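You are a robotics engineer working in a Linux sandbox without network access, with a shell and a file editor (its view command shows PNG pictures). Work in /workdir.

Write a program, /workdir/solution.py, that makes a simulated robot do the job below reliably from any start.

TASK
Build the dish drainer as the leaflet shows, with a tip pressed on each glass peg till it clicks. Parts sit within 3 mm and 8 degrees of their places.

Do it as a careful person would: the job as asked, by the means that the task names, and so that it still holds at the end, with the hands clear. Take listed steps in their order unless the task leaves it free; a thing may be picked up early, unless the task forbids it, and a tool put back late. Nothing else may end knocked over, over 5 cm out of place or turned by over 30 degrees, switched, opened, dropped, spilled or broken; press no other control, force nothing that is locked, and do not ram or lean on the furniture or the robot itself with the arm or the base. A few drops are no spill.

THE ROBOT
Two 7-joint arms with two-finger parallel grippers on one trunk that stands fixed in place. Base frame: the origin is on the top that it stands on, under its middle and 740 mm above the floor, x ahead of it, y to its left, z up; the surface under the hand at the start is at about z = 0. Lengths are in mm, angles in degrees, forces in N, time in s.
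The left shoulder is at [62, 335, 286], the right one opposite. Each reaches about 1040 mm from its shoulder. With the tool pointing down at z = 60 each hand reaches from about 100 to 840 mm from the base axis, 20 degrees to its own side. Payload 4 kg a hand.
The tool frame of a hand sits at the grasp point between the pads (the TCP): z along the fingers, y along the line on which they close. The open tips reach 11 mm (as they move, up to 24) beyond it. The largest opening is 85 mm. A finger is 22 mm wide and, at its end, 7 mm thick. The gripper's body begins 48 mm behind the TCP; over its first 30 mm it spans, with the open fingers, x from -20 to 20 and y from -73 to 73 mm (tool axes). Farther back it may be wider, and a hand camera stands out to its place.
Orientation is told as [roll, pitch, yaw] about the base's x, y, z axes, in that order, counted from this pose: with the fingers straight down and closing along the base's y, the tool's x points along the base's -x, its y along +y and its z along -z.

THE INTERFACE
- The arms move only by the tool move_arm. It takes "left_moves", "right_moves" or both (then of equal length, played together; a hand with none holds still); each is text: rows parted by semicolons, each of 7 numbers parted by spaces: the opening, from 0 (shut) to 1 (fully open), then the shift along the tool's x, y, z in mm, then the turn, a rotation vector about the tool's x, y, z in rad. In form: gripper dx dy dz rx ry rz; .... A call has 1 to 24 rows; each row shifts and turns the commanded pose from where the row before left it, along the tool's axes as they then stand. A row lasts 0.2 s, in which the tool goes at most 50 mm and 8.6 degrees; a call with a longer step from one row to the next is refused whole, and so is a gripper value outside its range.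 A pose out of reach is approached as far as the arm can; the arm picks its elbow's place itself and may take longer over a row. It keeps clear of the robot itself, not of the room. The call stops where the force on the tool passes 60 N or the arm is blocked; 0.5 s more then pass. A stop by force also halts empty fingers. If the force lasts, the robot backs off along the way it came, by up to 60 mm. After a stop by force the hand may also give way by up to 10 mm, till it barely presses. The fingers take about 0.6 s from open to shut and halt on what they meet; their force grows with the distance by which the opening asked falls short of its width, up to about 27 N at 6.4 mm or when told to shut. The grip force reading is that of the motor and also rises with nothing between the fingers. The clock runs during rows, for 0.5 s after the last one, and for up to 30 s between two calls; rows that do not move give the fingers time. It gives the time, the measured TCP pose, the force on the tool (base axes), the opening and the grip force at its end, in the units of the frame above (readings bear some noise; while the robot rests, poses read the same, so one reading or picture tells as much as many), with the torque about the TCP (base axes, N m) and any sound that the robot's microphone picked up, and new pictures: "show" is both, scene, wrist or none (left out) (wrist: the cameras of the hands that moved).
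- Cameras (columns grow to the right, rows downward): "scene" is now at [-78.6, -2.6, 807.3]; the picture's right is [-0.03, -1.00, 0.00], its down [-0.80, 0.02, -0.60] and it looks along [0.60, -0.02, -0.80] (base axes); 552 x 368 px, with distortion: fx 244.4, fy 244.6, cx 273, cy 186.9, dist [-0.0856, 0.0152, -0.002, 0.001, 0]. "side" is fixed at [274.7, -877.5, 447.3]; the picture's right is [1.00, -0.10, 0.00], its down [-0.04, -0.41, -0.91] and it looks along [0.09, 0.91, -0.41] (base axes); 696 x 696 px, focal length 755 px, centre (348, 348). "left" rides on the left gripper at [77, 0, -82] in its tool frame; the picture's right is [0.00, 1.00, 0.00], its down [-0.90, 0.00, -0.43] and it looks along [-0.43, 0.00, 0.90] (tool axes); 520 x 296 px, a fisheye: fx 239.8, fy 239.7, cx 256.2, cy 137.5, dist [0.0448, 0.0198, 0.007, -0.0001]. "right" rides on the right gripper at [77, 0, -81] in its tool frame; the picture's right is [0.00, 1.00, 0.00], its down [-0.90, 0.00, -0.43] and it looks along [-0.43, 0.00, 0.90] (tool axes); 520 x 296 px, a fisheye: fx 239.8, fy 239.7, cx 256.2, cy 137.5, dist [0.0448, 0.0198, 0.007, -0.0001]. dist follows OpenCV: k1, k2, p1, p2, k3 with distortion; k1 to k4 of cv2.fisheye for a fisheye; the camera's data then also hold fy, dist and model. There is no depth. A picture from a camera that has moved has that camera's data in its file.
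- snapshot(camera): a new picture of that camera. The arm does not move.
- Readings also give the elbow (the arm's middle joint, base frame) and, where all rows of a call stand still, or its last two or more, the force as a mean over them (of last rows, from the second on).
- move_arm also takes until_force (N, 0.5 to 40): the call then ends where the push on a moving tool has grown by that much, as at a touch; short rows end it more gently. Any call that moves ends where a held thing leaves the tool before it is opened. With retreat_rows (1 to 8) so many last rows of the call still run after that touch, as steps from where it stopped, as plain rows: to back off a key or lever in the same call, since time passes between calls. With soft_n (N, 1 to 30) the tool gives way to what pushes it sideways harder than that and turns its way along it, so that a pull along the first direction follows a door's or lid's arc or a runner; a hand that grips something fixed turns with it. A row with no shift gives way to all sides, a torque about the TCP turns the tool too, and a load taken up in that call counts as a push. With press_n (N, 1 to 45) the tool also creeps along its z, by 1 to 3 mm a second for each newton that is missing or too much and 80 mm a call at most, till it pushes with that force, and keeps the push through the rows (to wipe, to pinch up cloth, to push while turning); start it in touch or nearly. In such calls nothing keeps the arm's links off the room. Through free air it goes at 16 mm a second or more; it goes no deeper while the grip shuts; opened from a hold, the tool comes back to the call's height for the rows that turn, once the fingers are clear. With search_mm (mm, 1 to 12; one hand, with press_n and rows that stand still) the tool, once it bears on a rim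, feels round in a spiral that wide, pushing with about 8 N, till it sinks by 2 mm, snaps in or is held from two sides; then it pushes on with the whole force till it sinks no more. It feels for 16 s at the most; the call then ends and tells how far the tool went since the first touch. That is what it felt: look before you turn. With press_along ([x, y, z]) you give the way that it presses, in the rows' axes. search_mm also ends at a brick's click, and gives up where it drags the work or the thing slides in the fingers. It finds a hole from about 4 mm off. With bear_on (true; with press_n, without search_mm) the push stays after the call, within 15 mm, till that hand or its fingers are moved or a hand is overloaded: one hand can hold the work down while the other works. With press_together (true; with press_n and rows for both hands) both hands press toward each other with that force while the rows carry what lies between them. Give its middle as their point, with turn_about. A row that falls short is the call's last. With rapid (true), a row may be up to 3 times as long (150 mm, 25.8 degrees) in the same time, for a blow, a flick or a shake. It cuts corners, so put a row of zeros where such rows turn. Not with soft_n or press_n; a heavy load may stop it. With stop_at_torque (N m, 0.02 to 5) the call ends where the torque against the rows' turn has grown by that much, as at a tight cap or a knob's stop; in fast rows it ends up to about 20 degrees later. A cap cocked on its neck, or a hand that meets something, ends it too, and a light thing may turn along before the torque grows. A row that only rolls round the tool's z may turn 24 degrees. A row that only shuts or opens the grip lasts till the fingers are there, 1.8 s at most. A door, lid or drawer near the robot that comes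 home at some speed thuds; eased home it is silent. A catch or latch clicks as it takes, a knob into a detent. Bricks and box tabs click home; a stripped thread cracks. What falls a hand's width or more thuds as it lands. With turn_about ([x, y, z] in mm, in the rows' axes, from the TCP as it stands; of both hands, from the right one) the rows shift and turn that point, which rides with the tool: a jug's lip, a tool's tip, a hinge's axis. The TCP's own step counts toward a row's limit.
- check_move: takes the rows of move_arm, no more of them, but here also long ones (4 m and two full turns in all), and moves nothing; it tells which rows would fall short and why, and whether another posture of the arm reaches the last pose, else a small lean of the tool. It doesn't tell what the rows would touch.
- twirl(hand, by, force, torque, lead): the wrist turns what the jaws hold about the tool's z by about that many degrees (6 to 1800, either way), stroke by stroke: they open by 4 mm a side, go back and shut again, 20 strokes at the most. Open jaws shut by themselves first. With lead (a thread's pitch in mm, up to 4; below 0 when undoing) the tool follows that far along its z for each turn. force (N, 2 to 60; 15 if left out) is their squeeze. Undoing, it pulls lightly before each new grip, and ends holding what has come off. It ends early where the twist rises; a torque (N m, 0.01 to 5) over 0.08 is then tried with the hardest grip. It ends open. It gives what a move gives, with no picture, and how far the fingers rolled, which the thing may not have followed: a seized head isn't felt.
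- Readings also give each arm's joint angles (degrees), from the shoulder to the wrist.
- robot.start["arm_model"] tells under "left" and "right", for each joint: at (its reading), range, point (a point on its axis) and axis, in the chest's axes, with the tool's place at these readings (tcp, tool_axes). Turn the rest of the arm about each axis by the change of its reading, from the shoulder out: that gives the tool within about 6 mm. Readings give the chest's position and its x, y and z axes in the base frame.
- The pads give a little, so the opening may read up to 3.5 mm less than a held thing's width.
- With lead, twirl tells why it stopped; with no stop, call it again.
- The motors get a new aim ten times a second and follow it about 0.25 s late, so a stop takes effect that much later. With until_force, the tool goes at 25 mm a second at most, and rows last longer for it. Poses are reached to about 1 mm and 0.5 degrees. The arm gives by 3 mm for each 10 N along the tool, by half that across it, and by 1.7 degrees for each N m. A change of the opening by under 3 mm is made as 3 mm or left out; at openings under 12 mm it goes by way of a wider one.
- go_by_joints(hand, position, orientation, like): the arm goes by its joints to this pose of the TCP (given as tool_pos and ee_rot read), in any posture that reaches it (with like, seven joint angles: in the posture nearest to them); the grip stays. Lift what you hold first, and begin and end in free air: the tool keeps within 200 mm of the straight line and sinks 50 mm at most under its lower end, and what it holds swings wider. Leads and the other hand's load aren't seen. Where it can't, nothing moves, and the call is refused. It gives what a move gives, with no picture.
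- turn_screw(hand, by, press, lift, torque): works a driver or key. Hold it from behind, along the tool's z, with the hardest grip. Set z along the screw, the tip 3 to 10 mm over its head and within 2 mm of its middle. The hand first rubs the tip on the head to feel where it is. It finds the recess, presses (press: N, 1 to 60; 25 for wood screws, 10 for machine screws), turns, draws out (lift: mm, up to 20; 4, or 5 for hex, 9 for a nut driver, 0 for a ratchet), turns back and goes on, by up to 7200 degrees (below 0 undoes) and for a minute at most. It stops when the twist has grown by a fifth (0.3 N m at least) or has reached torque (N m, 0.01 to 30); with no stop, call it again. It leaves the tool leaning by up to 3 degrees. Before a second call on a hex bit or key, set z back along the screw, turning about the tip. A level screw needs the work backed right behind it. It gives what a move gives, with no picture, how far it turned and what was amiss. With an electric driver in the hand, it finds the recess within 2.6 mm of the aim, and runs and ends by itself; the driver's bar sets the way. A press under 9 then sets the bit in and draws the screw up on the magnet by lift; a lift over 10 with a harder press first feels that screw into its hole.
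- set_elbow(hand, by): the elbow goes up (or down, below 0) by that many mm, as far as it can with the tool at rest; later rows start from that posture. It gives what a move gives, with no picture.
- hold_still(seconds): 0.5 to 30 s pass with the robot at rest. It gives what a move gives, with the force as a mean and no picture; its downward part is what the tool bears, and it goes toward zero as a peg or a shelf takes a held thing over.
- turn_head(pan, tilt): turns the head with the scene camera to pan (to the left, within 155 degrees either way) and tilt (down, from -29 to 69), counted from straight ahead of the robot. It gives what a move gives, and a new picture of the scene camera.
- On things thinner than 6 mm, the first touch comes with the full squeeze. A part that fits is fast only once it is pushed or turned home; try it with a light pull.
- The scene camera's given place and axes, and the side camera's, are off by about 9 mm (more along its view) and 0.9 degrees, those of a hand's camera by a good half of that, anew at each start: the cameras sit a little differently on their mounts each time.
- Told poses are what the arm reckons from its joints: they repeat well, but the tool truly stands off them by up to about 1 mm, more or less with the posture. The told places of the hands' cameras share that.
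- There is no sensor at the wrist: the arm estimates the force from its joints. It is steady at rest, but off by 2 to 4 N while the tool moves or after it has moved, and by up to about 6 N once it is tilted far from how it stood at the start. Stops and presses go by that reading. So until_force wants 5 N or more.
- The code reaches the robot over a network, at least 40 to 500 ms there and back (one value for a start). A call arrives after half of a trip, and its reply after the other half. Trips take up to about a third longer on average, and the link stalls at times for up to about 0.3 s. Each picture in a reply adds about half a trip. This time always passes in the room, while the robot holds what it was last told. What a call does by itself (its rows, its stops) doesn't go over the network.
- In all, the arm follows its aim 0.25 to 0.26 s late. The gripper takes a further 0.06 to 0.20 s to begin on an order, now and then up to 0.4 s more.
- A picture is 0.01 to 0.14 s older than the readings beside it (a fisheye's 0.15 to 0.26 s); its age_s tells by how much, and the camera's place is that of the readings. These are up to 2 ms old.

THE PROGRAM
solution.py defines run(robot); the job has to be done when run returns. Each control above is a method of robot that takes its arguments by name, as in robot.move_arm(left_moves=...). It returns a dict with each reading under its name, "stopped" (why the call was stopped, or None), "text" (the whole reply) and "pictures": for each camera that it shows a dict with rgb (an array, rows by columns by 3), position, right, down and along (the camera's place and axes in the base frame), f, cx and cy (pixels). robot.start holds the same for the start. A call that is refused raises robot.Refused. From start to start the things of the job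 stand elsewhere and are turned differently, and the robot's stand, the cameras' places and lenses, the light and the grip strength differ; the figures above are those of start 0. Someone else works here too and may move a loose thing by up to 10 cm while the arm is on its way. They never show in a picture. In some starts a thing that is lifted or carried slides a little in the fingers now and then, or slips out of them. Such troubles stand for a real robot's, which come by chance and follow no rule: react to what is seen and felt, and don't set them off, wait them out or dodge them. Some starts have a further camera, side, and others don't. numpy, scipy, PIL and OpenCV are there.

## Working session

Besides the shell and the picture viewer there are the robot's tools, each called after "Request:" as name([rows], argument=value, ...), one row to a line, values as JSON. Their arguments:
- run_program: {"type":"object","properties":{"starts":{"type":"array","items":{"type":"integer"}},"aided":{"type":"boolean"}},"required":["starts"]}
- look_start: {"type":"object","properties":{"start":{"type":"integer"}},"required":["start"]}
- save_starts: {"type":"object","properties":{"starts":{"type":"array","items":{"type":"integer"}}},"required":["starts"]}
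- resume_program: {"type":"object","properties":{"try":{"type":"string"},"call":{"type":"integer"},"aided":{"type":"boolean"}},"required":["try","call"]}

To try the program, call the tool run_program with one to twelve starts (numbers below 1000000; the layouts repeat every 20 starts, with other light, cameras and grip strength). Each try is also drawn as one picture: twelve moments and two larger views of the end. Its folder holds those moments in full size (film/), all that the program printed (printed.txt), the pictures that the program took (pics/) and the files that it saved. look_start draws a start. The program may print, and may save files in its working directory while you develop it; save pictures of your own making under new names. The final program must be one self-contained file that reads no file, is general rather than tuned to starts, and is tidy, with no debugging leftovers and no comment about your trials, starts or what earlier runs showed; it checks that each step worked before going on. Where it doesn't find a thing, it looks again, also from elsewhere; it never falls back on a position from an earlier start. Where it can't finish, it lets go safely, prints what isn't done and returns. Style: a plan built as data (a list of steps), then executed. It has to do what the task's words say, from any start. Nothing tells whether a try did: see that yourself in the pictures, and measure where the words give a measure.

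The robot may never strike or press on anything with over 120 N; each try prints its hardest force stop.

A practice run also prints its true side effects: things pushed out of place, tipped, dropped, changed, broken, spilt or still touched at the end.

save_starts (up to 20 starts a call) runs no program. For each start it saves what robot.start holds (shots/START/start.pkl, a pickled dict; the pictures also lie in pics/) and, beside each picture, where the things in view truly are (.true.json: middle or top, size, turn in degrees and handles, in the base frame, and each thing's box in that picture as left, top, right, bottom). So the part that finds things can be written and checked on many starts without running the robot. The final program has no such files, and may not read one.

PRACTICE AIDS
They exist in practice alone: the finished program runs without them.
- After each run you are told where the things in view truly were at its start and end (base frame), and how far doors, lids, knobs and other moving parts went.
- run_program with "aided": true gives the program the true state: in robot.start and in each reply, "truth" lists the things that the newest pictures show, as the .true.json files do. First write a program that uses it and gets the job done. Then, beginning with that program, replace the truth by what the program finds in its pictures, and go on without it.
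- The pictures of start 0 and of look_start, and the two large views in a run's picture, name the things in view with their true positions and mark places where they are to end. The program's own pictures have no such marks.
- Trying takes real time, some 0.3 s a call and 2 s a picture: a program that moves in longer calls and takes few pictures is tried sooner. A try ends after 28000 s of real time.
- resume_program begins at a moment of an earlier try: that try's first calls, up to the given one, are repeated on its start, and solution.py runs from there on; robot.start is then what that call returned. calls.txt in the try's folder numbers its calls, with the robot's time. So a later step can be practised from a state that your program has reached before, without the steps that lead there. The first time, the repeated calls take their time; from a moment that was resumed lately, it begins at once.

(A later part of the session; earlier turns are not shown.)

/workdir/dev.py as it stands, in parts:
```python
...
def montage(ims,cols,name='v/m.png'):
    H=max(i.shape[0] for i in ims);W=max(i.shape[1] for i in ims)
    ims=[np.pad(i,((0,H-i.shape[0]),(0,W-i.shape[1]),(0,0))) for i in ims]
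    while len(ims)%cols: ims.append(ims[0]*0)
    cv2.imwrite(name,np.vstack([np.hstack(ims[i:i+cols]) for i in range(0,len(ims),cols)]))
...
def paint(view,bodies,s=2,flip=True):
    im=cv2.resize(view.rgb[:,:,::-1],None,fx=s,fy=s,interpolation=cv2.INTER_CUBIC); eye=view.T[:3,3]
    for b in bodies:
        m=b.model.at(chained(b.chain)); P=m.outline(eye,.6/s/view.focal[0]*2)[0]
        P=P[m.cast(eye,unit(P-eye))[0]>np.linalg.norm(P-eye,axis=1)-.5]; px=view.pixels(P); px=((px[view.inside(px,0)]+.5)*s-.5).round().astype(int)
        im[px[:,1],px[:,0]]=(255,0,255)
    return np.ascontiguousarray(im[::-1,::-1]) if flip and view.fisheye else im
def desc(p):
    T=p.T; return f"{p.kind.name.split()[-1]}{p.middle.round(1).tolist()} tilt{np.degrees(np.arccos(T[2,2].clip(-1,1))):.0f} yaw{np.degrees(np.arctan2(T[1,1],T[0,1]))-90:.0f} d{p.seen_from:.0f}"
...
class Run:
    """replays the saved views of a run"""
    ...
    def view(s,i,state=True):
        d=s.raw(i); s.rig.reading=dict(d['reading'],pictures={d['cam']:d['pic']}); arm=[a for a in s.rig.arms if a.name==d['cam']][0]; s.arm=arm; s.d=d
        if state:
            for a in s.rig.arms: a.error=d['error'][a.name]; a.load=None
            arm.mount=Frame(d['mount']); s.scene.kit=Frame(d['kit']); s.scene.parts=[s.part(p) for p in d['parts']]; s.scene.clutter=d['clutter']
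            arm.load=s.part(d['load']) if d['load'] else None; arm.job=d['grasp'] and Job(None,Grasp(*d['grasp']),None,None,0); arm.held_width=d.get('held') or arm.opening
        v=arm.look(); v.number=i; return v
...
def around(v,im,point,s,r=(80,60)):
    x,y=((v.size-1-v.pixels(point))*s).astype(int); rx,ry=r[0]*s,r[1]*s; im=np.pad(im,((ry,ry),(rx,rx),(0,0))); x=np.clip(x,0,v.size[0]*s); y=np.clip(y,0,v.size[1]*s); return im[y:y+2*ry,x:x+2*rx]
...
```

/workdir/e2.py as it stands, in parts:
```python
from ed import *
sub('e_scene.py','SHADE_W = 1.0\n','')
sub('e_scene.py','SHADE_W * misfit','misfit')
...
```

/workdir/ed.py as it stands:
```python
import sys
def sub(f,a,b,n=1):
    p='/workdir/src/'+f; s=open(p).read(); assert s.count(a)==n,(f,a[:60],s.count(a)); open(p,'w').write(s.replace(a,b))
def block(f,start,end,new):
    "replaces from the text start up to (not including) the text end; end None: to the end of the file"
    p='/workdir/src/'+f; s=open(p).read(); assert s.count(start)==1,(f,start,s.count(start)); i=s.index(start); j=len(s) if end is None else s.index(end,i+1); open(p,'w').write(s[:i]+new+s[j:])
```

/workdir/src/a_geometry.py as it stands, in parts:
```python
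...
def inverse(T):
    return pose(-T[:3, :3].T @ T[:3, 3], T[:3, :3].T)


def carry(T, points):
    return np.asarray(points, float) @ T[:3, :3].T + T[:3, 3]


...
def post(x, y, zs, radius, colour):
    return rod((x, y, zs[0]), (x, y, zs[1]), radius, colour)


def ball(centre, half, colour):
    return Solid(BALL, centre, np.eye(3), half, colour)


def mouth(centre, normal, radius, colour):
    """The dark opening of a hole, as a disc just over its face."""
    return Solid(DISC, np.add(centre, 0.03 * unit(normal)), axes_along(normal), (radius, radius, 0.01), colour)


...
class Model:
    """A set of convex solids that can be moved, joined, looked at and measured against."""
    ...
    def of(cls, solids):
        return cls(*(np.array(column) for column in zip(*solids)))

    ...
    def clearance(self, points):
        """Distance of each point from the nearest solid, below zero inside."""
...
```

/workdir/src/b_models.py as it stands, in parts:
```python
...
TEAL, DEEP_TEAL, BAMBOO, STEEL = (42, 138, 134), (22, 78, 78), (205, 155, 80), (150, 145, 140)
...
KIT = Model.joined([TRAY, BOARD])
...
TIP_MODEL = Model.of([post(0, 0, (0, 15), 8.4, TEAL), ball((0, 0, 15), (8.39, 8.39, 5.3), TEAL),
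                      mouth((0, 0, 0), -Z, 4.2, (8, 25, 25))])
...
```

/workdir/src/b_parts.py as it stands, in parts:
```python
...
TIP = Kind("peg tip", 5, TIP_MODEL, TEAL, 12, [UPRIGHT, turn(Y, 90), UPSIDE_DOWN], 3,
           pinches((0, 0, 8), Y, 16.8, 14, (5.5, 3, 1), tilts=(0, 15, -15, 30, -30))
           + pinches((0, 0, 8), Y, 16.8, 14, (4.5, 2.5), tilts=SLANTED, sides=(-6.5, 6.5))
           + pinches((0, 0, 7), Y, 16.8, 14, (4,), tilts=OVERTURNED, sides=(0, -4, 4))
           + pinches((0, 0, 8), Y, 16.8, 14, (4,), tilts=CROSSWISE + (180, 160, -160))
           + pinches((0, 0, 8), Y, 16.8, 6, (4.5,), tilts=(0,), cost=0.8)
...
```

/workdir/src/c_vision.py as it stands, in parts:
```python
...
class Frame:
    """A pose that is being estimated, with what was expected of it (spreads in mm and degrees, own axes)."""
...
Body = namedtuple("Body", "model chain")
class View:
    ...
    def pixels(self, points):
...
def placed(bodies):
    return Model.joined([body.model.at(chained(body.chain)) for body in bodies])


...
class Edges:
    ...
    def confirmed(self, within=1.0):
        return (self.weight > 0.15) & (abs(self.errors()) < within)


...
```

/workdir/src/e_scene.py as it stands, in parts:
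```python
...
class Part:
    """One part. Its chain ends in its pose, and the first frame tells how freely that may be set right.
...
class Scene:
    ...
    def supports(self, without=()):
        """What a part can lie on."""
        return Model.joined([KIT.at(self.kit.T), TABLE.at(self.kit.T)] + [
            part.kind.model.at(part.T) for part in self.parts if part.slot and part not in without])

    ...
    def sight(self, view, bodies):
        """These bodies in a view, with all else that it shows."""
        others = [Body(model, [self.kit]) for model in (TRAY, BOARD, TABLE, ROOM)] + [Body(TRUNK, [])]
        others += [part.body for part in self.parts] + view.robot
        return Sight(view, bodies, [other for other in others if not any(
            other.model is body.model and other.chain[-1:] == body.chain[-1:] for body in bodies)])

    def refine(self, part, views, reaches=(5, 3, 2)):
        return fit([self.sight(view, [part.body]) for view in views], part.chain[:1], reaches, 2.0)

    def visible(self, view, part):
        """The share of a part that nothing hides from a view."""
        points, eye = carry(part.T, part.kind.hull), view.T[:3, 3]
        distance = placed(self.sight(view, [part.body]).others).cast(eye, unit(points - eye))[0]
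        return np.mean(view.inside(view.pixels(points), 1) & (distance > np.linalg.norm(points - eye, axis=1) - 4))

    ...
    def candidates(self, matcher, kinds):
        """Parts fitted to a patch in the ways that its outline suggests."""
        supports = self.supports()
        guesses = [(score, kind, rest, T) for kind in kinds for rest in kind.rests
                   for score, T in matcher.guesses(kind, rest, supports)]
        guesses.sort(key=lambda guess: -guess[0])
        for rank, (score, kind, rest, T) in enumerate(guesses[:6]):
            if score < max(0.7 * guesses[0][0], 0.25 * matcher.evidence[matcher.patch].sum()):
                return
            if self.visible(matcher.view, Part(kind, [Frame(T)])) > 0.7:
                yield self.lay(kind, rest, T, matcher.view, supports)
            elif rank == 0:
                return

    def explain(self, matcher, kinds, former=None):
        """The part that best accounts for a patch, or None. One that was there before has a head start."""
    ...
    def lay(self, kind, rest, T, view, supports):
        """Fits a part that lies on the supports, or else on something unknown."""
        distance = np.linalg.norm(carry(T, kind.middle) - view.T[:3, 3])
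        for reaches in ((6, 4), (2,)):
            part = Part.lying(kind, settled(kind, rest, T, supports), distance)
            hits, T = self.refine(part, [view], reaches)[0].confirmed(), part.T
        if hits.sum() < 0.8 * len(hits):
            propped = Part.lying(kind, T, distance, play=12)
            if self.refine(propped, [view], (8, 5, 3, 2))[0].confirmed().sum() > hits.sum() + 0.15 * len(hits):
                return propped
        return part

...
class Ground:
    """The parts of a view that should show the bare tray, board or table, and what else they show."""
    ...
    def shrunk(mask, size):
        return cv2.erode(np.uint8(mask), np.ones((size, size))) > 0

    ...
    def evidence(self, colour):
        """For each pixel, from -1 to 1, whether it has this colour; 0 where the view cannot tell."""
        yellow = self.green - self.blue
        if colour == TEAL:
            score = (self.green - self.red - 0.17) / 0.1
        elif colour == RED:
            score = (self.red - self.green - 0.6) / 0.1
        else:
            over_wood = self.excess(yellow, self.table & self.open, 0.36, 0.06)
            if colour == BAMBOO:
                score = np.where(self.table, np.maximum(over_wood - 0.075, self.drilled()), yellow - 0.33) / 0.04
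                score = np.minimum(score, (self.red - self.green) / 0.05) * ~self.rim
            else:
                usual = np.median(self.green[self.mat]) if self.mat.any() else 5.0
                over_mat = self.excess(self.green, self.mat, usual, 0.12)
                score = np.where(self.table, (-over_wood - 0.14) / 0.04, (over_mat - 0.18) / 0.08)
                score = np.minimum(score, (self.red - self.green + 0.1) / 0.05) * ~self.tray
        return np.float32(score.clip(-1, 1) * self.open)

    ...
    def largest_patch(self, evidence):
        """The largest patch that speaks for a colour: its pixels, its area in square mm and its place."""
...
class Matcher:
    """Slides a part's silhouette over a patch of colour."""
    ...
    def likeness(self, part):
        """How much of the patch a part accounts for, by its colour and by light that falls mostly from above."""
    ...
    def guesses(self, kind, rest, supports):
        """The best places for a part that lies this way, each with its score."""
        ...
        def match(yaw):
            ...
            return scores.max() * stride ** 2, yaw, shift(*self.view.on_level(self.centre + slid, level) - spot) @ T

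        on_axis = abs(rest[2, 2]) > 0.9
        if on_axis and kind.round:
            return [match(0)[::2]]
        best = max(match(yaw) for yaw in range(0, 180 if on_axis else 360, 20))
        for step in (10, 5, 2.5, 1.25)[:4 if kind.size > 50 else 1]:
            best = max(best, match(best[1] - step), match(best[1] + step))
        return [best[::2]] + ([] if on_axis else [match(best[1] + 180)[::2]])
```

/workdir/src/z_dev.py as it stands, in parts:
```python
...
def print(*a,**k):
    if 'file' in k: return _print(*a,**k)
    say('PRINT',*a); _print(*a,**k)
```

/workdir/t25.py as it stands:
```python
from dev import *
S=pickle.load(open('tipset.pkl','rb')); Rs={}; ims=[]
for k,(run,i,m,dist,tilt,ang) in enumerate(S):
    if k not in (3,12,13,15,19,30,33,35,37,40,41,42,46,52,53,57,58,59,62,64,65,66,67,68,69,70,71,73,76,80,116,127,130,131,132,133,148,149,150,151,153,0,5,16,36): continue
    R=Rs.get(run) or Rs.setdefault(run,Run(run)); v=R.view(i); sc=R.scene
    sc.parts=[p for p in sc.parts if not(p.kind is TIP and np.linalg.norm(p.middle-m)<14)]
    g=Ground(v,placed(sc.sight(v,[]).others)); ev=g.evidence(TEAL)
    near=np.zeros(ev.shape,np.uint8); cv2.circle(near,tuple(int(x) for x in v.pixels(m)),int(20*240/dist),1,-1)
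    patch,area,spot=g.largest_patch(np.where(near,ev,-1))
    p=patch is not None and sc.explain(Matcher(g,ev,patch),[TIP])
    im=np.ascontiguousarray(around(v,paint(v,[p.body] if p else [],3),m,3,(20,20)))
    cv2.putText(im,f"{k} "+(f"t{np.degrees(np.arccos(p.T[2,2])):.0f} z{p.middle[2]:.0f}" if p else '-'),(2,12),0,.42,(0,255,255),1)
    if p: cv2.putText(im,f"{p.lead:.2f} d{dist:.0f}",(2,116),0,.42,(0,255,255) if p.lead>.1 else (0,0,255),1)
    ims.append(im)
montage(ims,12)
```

View /workdir/v/m.png

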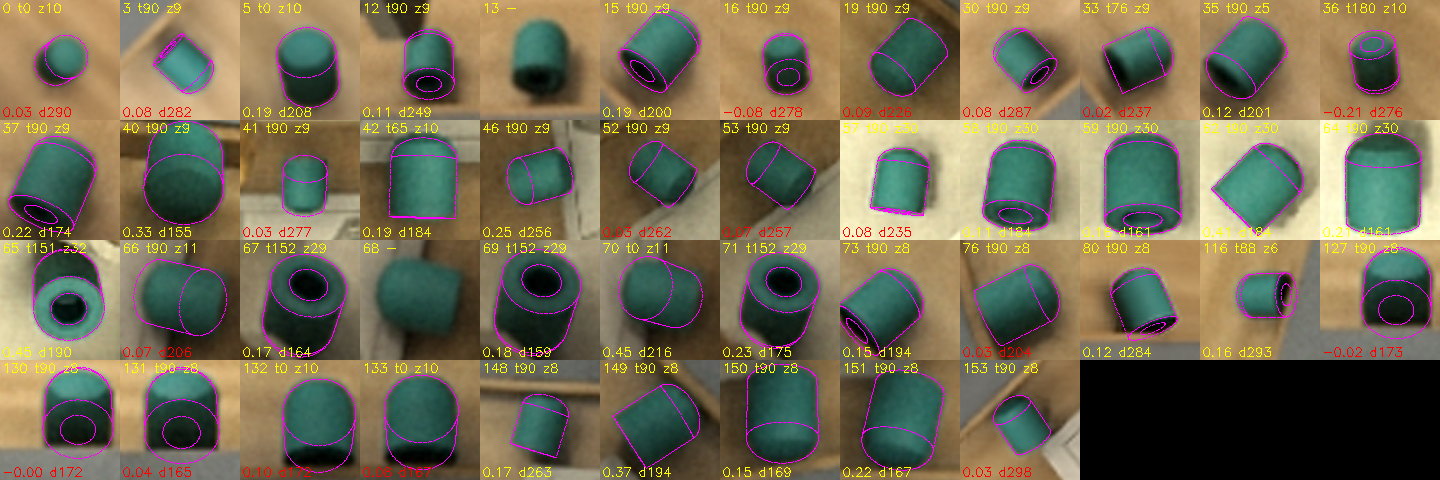

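```bash
cd /workdir && cat > e3.py <<'EOF'
from ed import *
sub('e_scene.py','''            score = (self.green - self.red - 0.17) / 0.1
''','''            score = (self.green - self.red - 0.17) / 0.1
            beside = ~self.shrunk(~self.shrunk(score > 1, 4), 17)
            score = np.maximum(score, np.where(beside, (np.median(self.green) - 1.25 - self.green) / 0.15, -1))
''')
sub('e_scene.py','''        return [best[::2]] + ([] if on_axis else [match(best[1] + 180)[::2]])''','''        others = () if on_axis else (180,) if kind.size > 50 else range(60, 360, 60)
        return [best[::2]] + [match(best[1] + more)[::2] for more in others]''')
sub('e_scene.py','guesses[:6]','guesses[:8]')
sub('e_scene.py','max(0.7 * guesses[0][0]','max(0.65 * guesses[0][0]')
sub('e_scene.py','''            if self.refine(propped, [view], (8, 5, 3, 2))[0].confirmed().sum() > hits.sum() + 0.15 * len(hits):
                return propped''','''            gain = self.refine(propped, [view], (8, 5, 3, 2))[0].confirmed().sum() - hits.sum()
            if gain > 0.15 * len(hits) + 10 and carry(propped.T, kind.hull)[:, 2].min() > carry(T, kind.hull)[:, 2].min() - 2:
                return propped''')
EOF
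python3 e3.py && cat > t26.py <<'EOF'
from dev import *
S=pickle.load(open('tipset.pkl','rb')); Rs={}
M=mouth((0, 0, 0), -Z, 4.2, (8, 25, 25))
variants={'now':TIP_MODEL}
for zc,rc,zb,rb in ((17.5,7.6,17,6.9),(17.0,7.7,16,7.4),(18,7.3,17,6.9),(17.5,7.8,15,7.9)):
    variants[zc,rc,zb,rb]=Model.of([post(0,0,(0,15),8.4,TEAL),post(0,0,(15,zc),rc,TEAL),ball((0,0,zb),(rb,rb,20.3-zb),TEAL),M])
variants['ball+disc']=Model.of([post(0,0,(0,15),8.4,TEAL),ball((0, 0, 15), (8.39, 8.39, 5.3), TEAL),post(0,0,(15,17.6),7.5,TEAL),M])
res={n:[] for n in variants}; ims={n:[] for n in variants}
for k in (38,39,21,86,87,7,20,24,62,64,59,58,37,149):
    run,i,m,dist,tilt,ang=S[k]; R=Rs.get(run) or Rs.setdefault(run,Run(run)); v=R.view(i); sc=R.scene; TIP.model=TIP_MODEL
    sc.parts=[p for p in sc.parts if not(p.kind is TIP and np.linalg.norm(p.middle-m)<14)]
    g=Ground(v,placed(sc.sight(v,[]).others)); ev=g.evidence(TEAL)
    near=np.zeros(ev.shape,np.uint8); cv2.circle(near,tuple(int(x) for x in v.pixels(m)),int(20*240/dist),1,-1)
    patch,area,spot=g.largest_patch(np.where(near,ev,-1)); Mt=Matcher(g,ev,patch); p=sc.explain(Mt,[TIP]); T0=p.chain[0].T
    for n,mod in variants.items():
        TIP.model=mod; p.chain[0].T=T0; e=sc.refine(p,[v],(3,2,2))[0]
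        res[n].append((e.confirmed(.6).sum(),len(e.found),Mt.likeness(p)))
        ims[n].append(np.ascontiguousarray(around(v,paint(v,[p.body],3),m,3,(18,20))))
for n,r in res.items(): r=np.array(r); print(n,'agree',(r[:,0]/r[:,1]).round(2),'n',r[:,1].mean().round(),'\n     like',r[:,2].round(2))
montage(sum(ims.values(),[]),14)
EOF
export OMP_NUM_THREADS=1 OPENBLAS_NUM_THREADS=1; time python3 t26.py
```

```text
now agree [0.98 0.97 1.   0.95 0.98 0.91 1.   1.   0.96 0.97 0.74 0.78 0.8  0.92] n 71.0 
     like [0.72 0.8  0.71 0.58 0.56 0.64 0.78 0.62 0.82 0.85 0.78 0.79 0.66 0.82]
(17.5, 7.6, 17, 6.9) agree [0.79 0.81 0.85 0.84 0.83 0.92 0.88 0.87 0.95 0.99 0.75 0.78 0.73 0.89] n 79.0 
     like [0.59 0.62 0.49 0.34 0.45 0.45 0.58 0.45 0.79 0.76 0.77 0.78 0.65 0.83]
(17.0, 7.7, 16, 7.4) agree [0.88 0.86 0.86 0.82 0.86 0.88 0.94 0.79 0.95 0.99 0.77 0.8  0.76 0.92] n 80.0 
     like [0.62 0.68 0.58 0.43 0.47 0.52 0.64 0.57 0.81 0.78 0.78 0.8  0.65 0.83]
(18, 7.3, 17, 6.9) agree [0.97 0.9  0.98 0.88 0.87 0.82 0.9  1.   0.94 0.92 0.73 0.76 0.78 0.87] n 79.0 
     like [0.57 0.6  0.48 0.25 0.37 0.41 0.56 0.45 0.78 0.75 0.78 0.78 0.66 0.82]
(17.5, 7.8, 15, 7.9) agree [0.78 0.76 0.75 0.8  0.68 0.69 0.77 0.71 0.93 0.95 0.69 0.75 0.72 0.89] n 81.0 
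     like [0.64 0.68 0.57 0.33 0.44 0.5  0.65 0.54 0.79 0.79 0.78 0.78 0.65 0.82]
ball+disc agree [0.98 0.99 1.   0.97 0.99 0.94 1.   1.   0.97 0.96 0.76 0.78 0.78 0.87] n 79.0 
     like [0.71 0.79 0.69 0.57 0.53 0.59 0.75 0.61 0.82 0.84 0.78 0.78 0.65 0.82]
real	0m26.952s
user	0m18.355s
sys	0m8.801s
```

```bash
cd /workdir && export OMP_NUM_THREADS=1 OPENBLAS_NUM_THREADS=1; time python3 t25.py
```

```text
real	1m1.165s
user	0m44.061s
sys	0m17.247s
```

View /workdir/v/m.png

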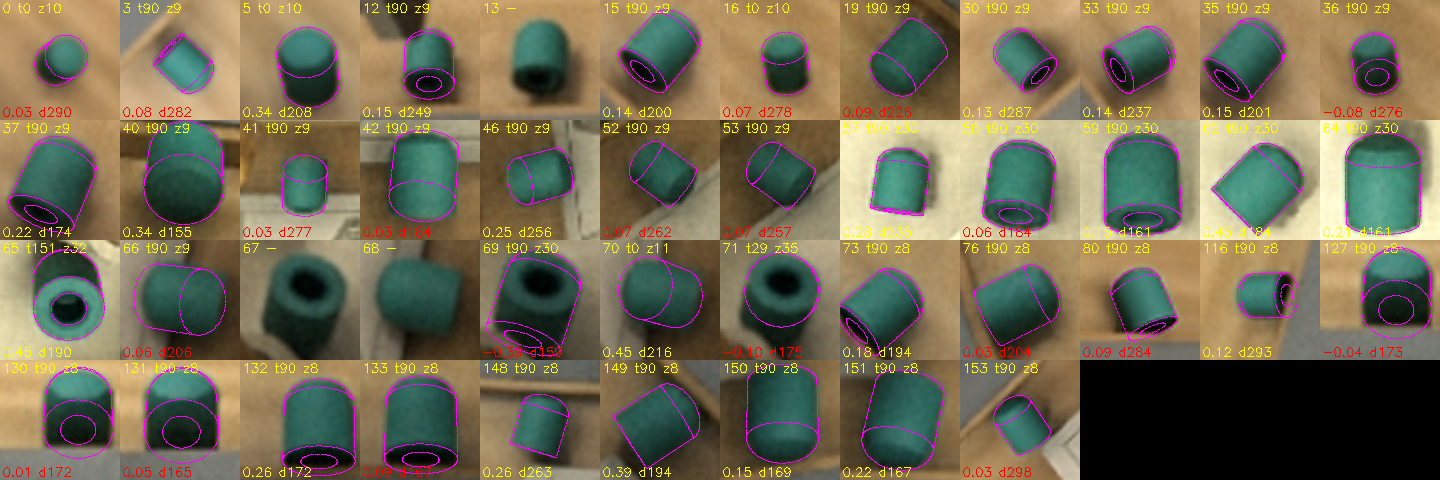

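```bash
cd /workdir && cat > e4.py <<'EOF'
from ed import *
sub('e_scene.py','carry(propped.T, kind.hull)[:, 2].min() > carry(T, kind.hull)[:, 2].min() - 2:','supports.clearance(carry(propped.T, kind.hull)).min() > -2.5:')
EOF
python3 e4.py; cat > t27.py <<'EOF'
from dev import *
S=pickle.load(open('tipset.pkl','rb')); Rs={}; ims=[]
for k in (13,67,68,70,42):
    run,i,m,dist,tilt,ang=S[k]
    R=Rs.get(run) or Rs.setdefault(run,Run(run)); v=R.view(i); sc=R.scene
    sc.parts=[p for p in sc.parts if not(p.kind is TIP and np.linalg.norm(p.middle-m)<14)]
    g=Ground(v,placed(sc.sight(v,[]).others)); ev=g.evidence(TEAL)
    near=np.zeros(ev.shape,np.uint8); cv2.circle(near,tuple(int(x) for x in v.pixels(m)),int(20*240/dist),1,-1)
    patch,area,spot=g.largest_patch(np.where(near,ev,-1)); M=Matcher(g,ev,patch); sup=sc.supports()
    print(k,run,i,carry(inverse(sc.kit.T),m).round(),round(area),'need',round(.25*ev[patch].sum()),[(r,round(s),round(sc.visible(v,Part(TIP,[Frame(T)])),2)) for r,rest in enumerate(TIP.rests) for s,T in M.guesses(TIP,rest,sup)])
    for p in sc.candidates(M,[TIP]):
        h=sc.refine(p,[v],(2,))[0].confirmed(); print('    ',desc(p),h.sum(),len(h),round(M.likeness(p),2))
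    ims.append(np.ascontiguousarray(around(v,paint(v,[Body(KIT,[sc.kit])],3),m,3,(45,45))))
montage(ims,5)
EOF
export OMP_NUM_THREADS=1 OPENBLAS_NUM_THREADS=1; python3 t27.py
```

```text
13 008_start21 33 [-191.  -47.   10.] 213 need 47 [(0, 164, np.float64(0.63)), (1, 174, np.float64(0.49)), (1, 141, np.float64(0.59)), (1, 133, np.float64(0.76)), (1, 170, np.float64(0.59)), (1, 146, np.float64(0.62)), (1, 146, np.float64(0.59)), (2, 165, np.float64(0.59))]
67 010_start21 82 [72. 41. 31.] 357 need 143 [(0, 421, np.float64(1.0)), (1, 442, np.float64(1.0)), (1, 391, np.float64(0.97)), (1, 312, np.float64(1.0)), (1, 402, np.float64(0.94)), (1, 395, np.float64(1.0)), (1, 321, np.float64(1.0)), (2, 401, np.float64(1.0))]
     tip[459.3, -0.1, 29.9] tilt90 yaw-107 d166 44 83 -0.08
     tip[456.8, 0.5, 31.6] tilt0 yaw0 d165 32 65 -0.06
     tip[459.6, 2.7, 29.8] tilt90 yaw81 d166 43 53 -0.17
     tip[459.7, 2.2, 28.9] tilt152 yaw3 d163 88 91 0.35
     tip[457.1, 3.1, 29.9] tilt90 yaw-253 d165 33 57 -0.21
     tip[458.1, -0.4, 29.8] tilt90 yaw-68 d167 43 90 -0.06
     tip[460.3, -1.3, 29.9] tilt90 yaw-175 d166 22 59 -0.26
     tip[460.6, 0.1, 29.8] tilt90 yaw10 d167 20 87 -0.21
68 010_start21 83 [144.  91.   8.] 128 need 34 []
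70 010_start21 84 [144.  91.   8.] 141 need 33 [(0, 143, np.float64(0.97))]
     tip[531.4, 48.8, 10.6] tilt0 yaw0 d217 14 19 0.77
42 010_start21 57 [143.  91.   8.] 149 need 49 [(0, 193, np.float64(1.0)), (1, 198, np.float64(0.93)), (1, 161, np.float64(1.0)), (1, 166, np.float64(1.0)), (1, 188, np.float64(1.0)), (1, 157, np.float64(1.0)), (1, 169, np.float64(1.0)), (2, 196, np.float64(1.0))]
     tip[533.0, 51.1, 8.9] tilt90 yaw-3 d187 33 54 0.8
     tip[527.9, 51.4, 10.6] tilt180 yaw-0 d183 32 68 0.76
     tip[530.5, 51.2, 10.6] tilt0 yaw0 d184 19 30 0.77
     tip[530.2, 51.2, 8.9] tilt90 yaw-185 d185 23 27 0.78
     tip[529.4, 50.3, 8.9] tilt90 yaw-80 d186 20 33 0.43
     tip[530.3, 49.6, 8.9] tilt90 yaw-213 d185 15 25 0.73
     tip[529.1, 52.9, 8.9] tilt90 yaw87 d186 26 33 0.36
     tip[528.8, 53.2, 8.9] tilt90 yaw-104 d185 21 27 0.19
```

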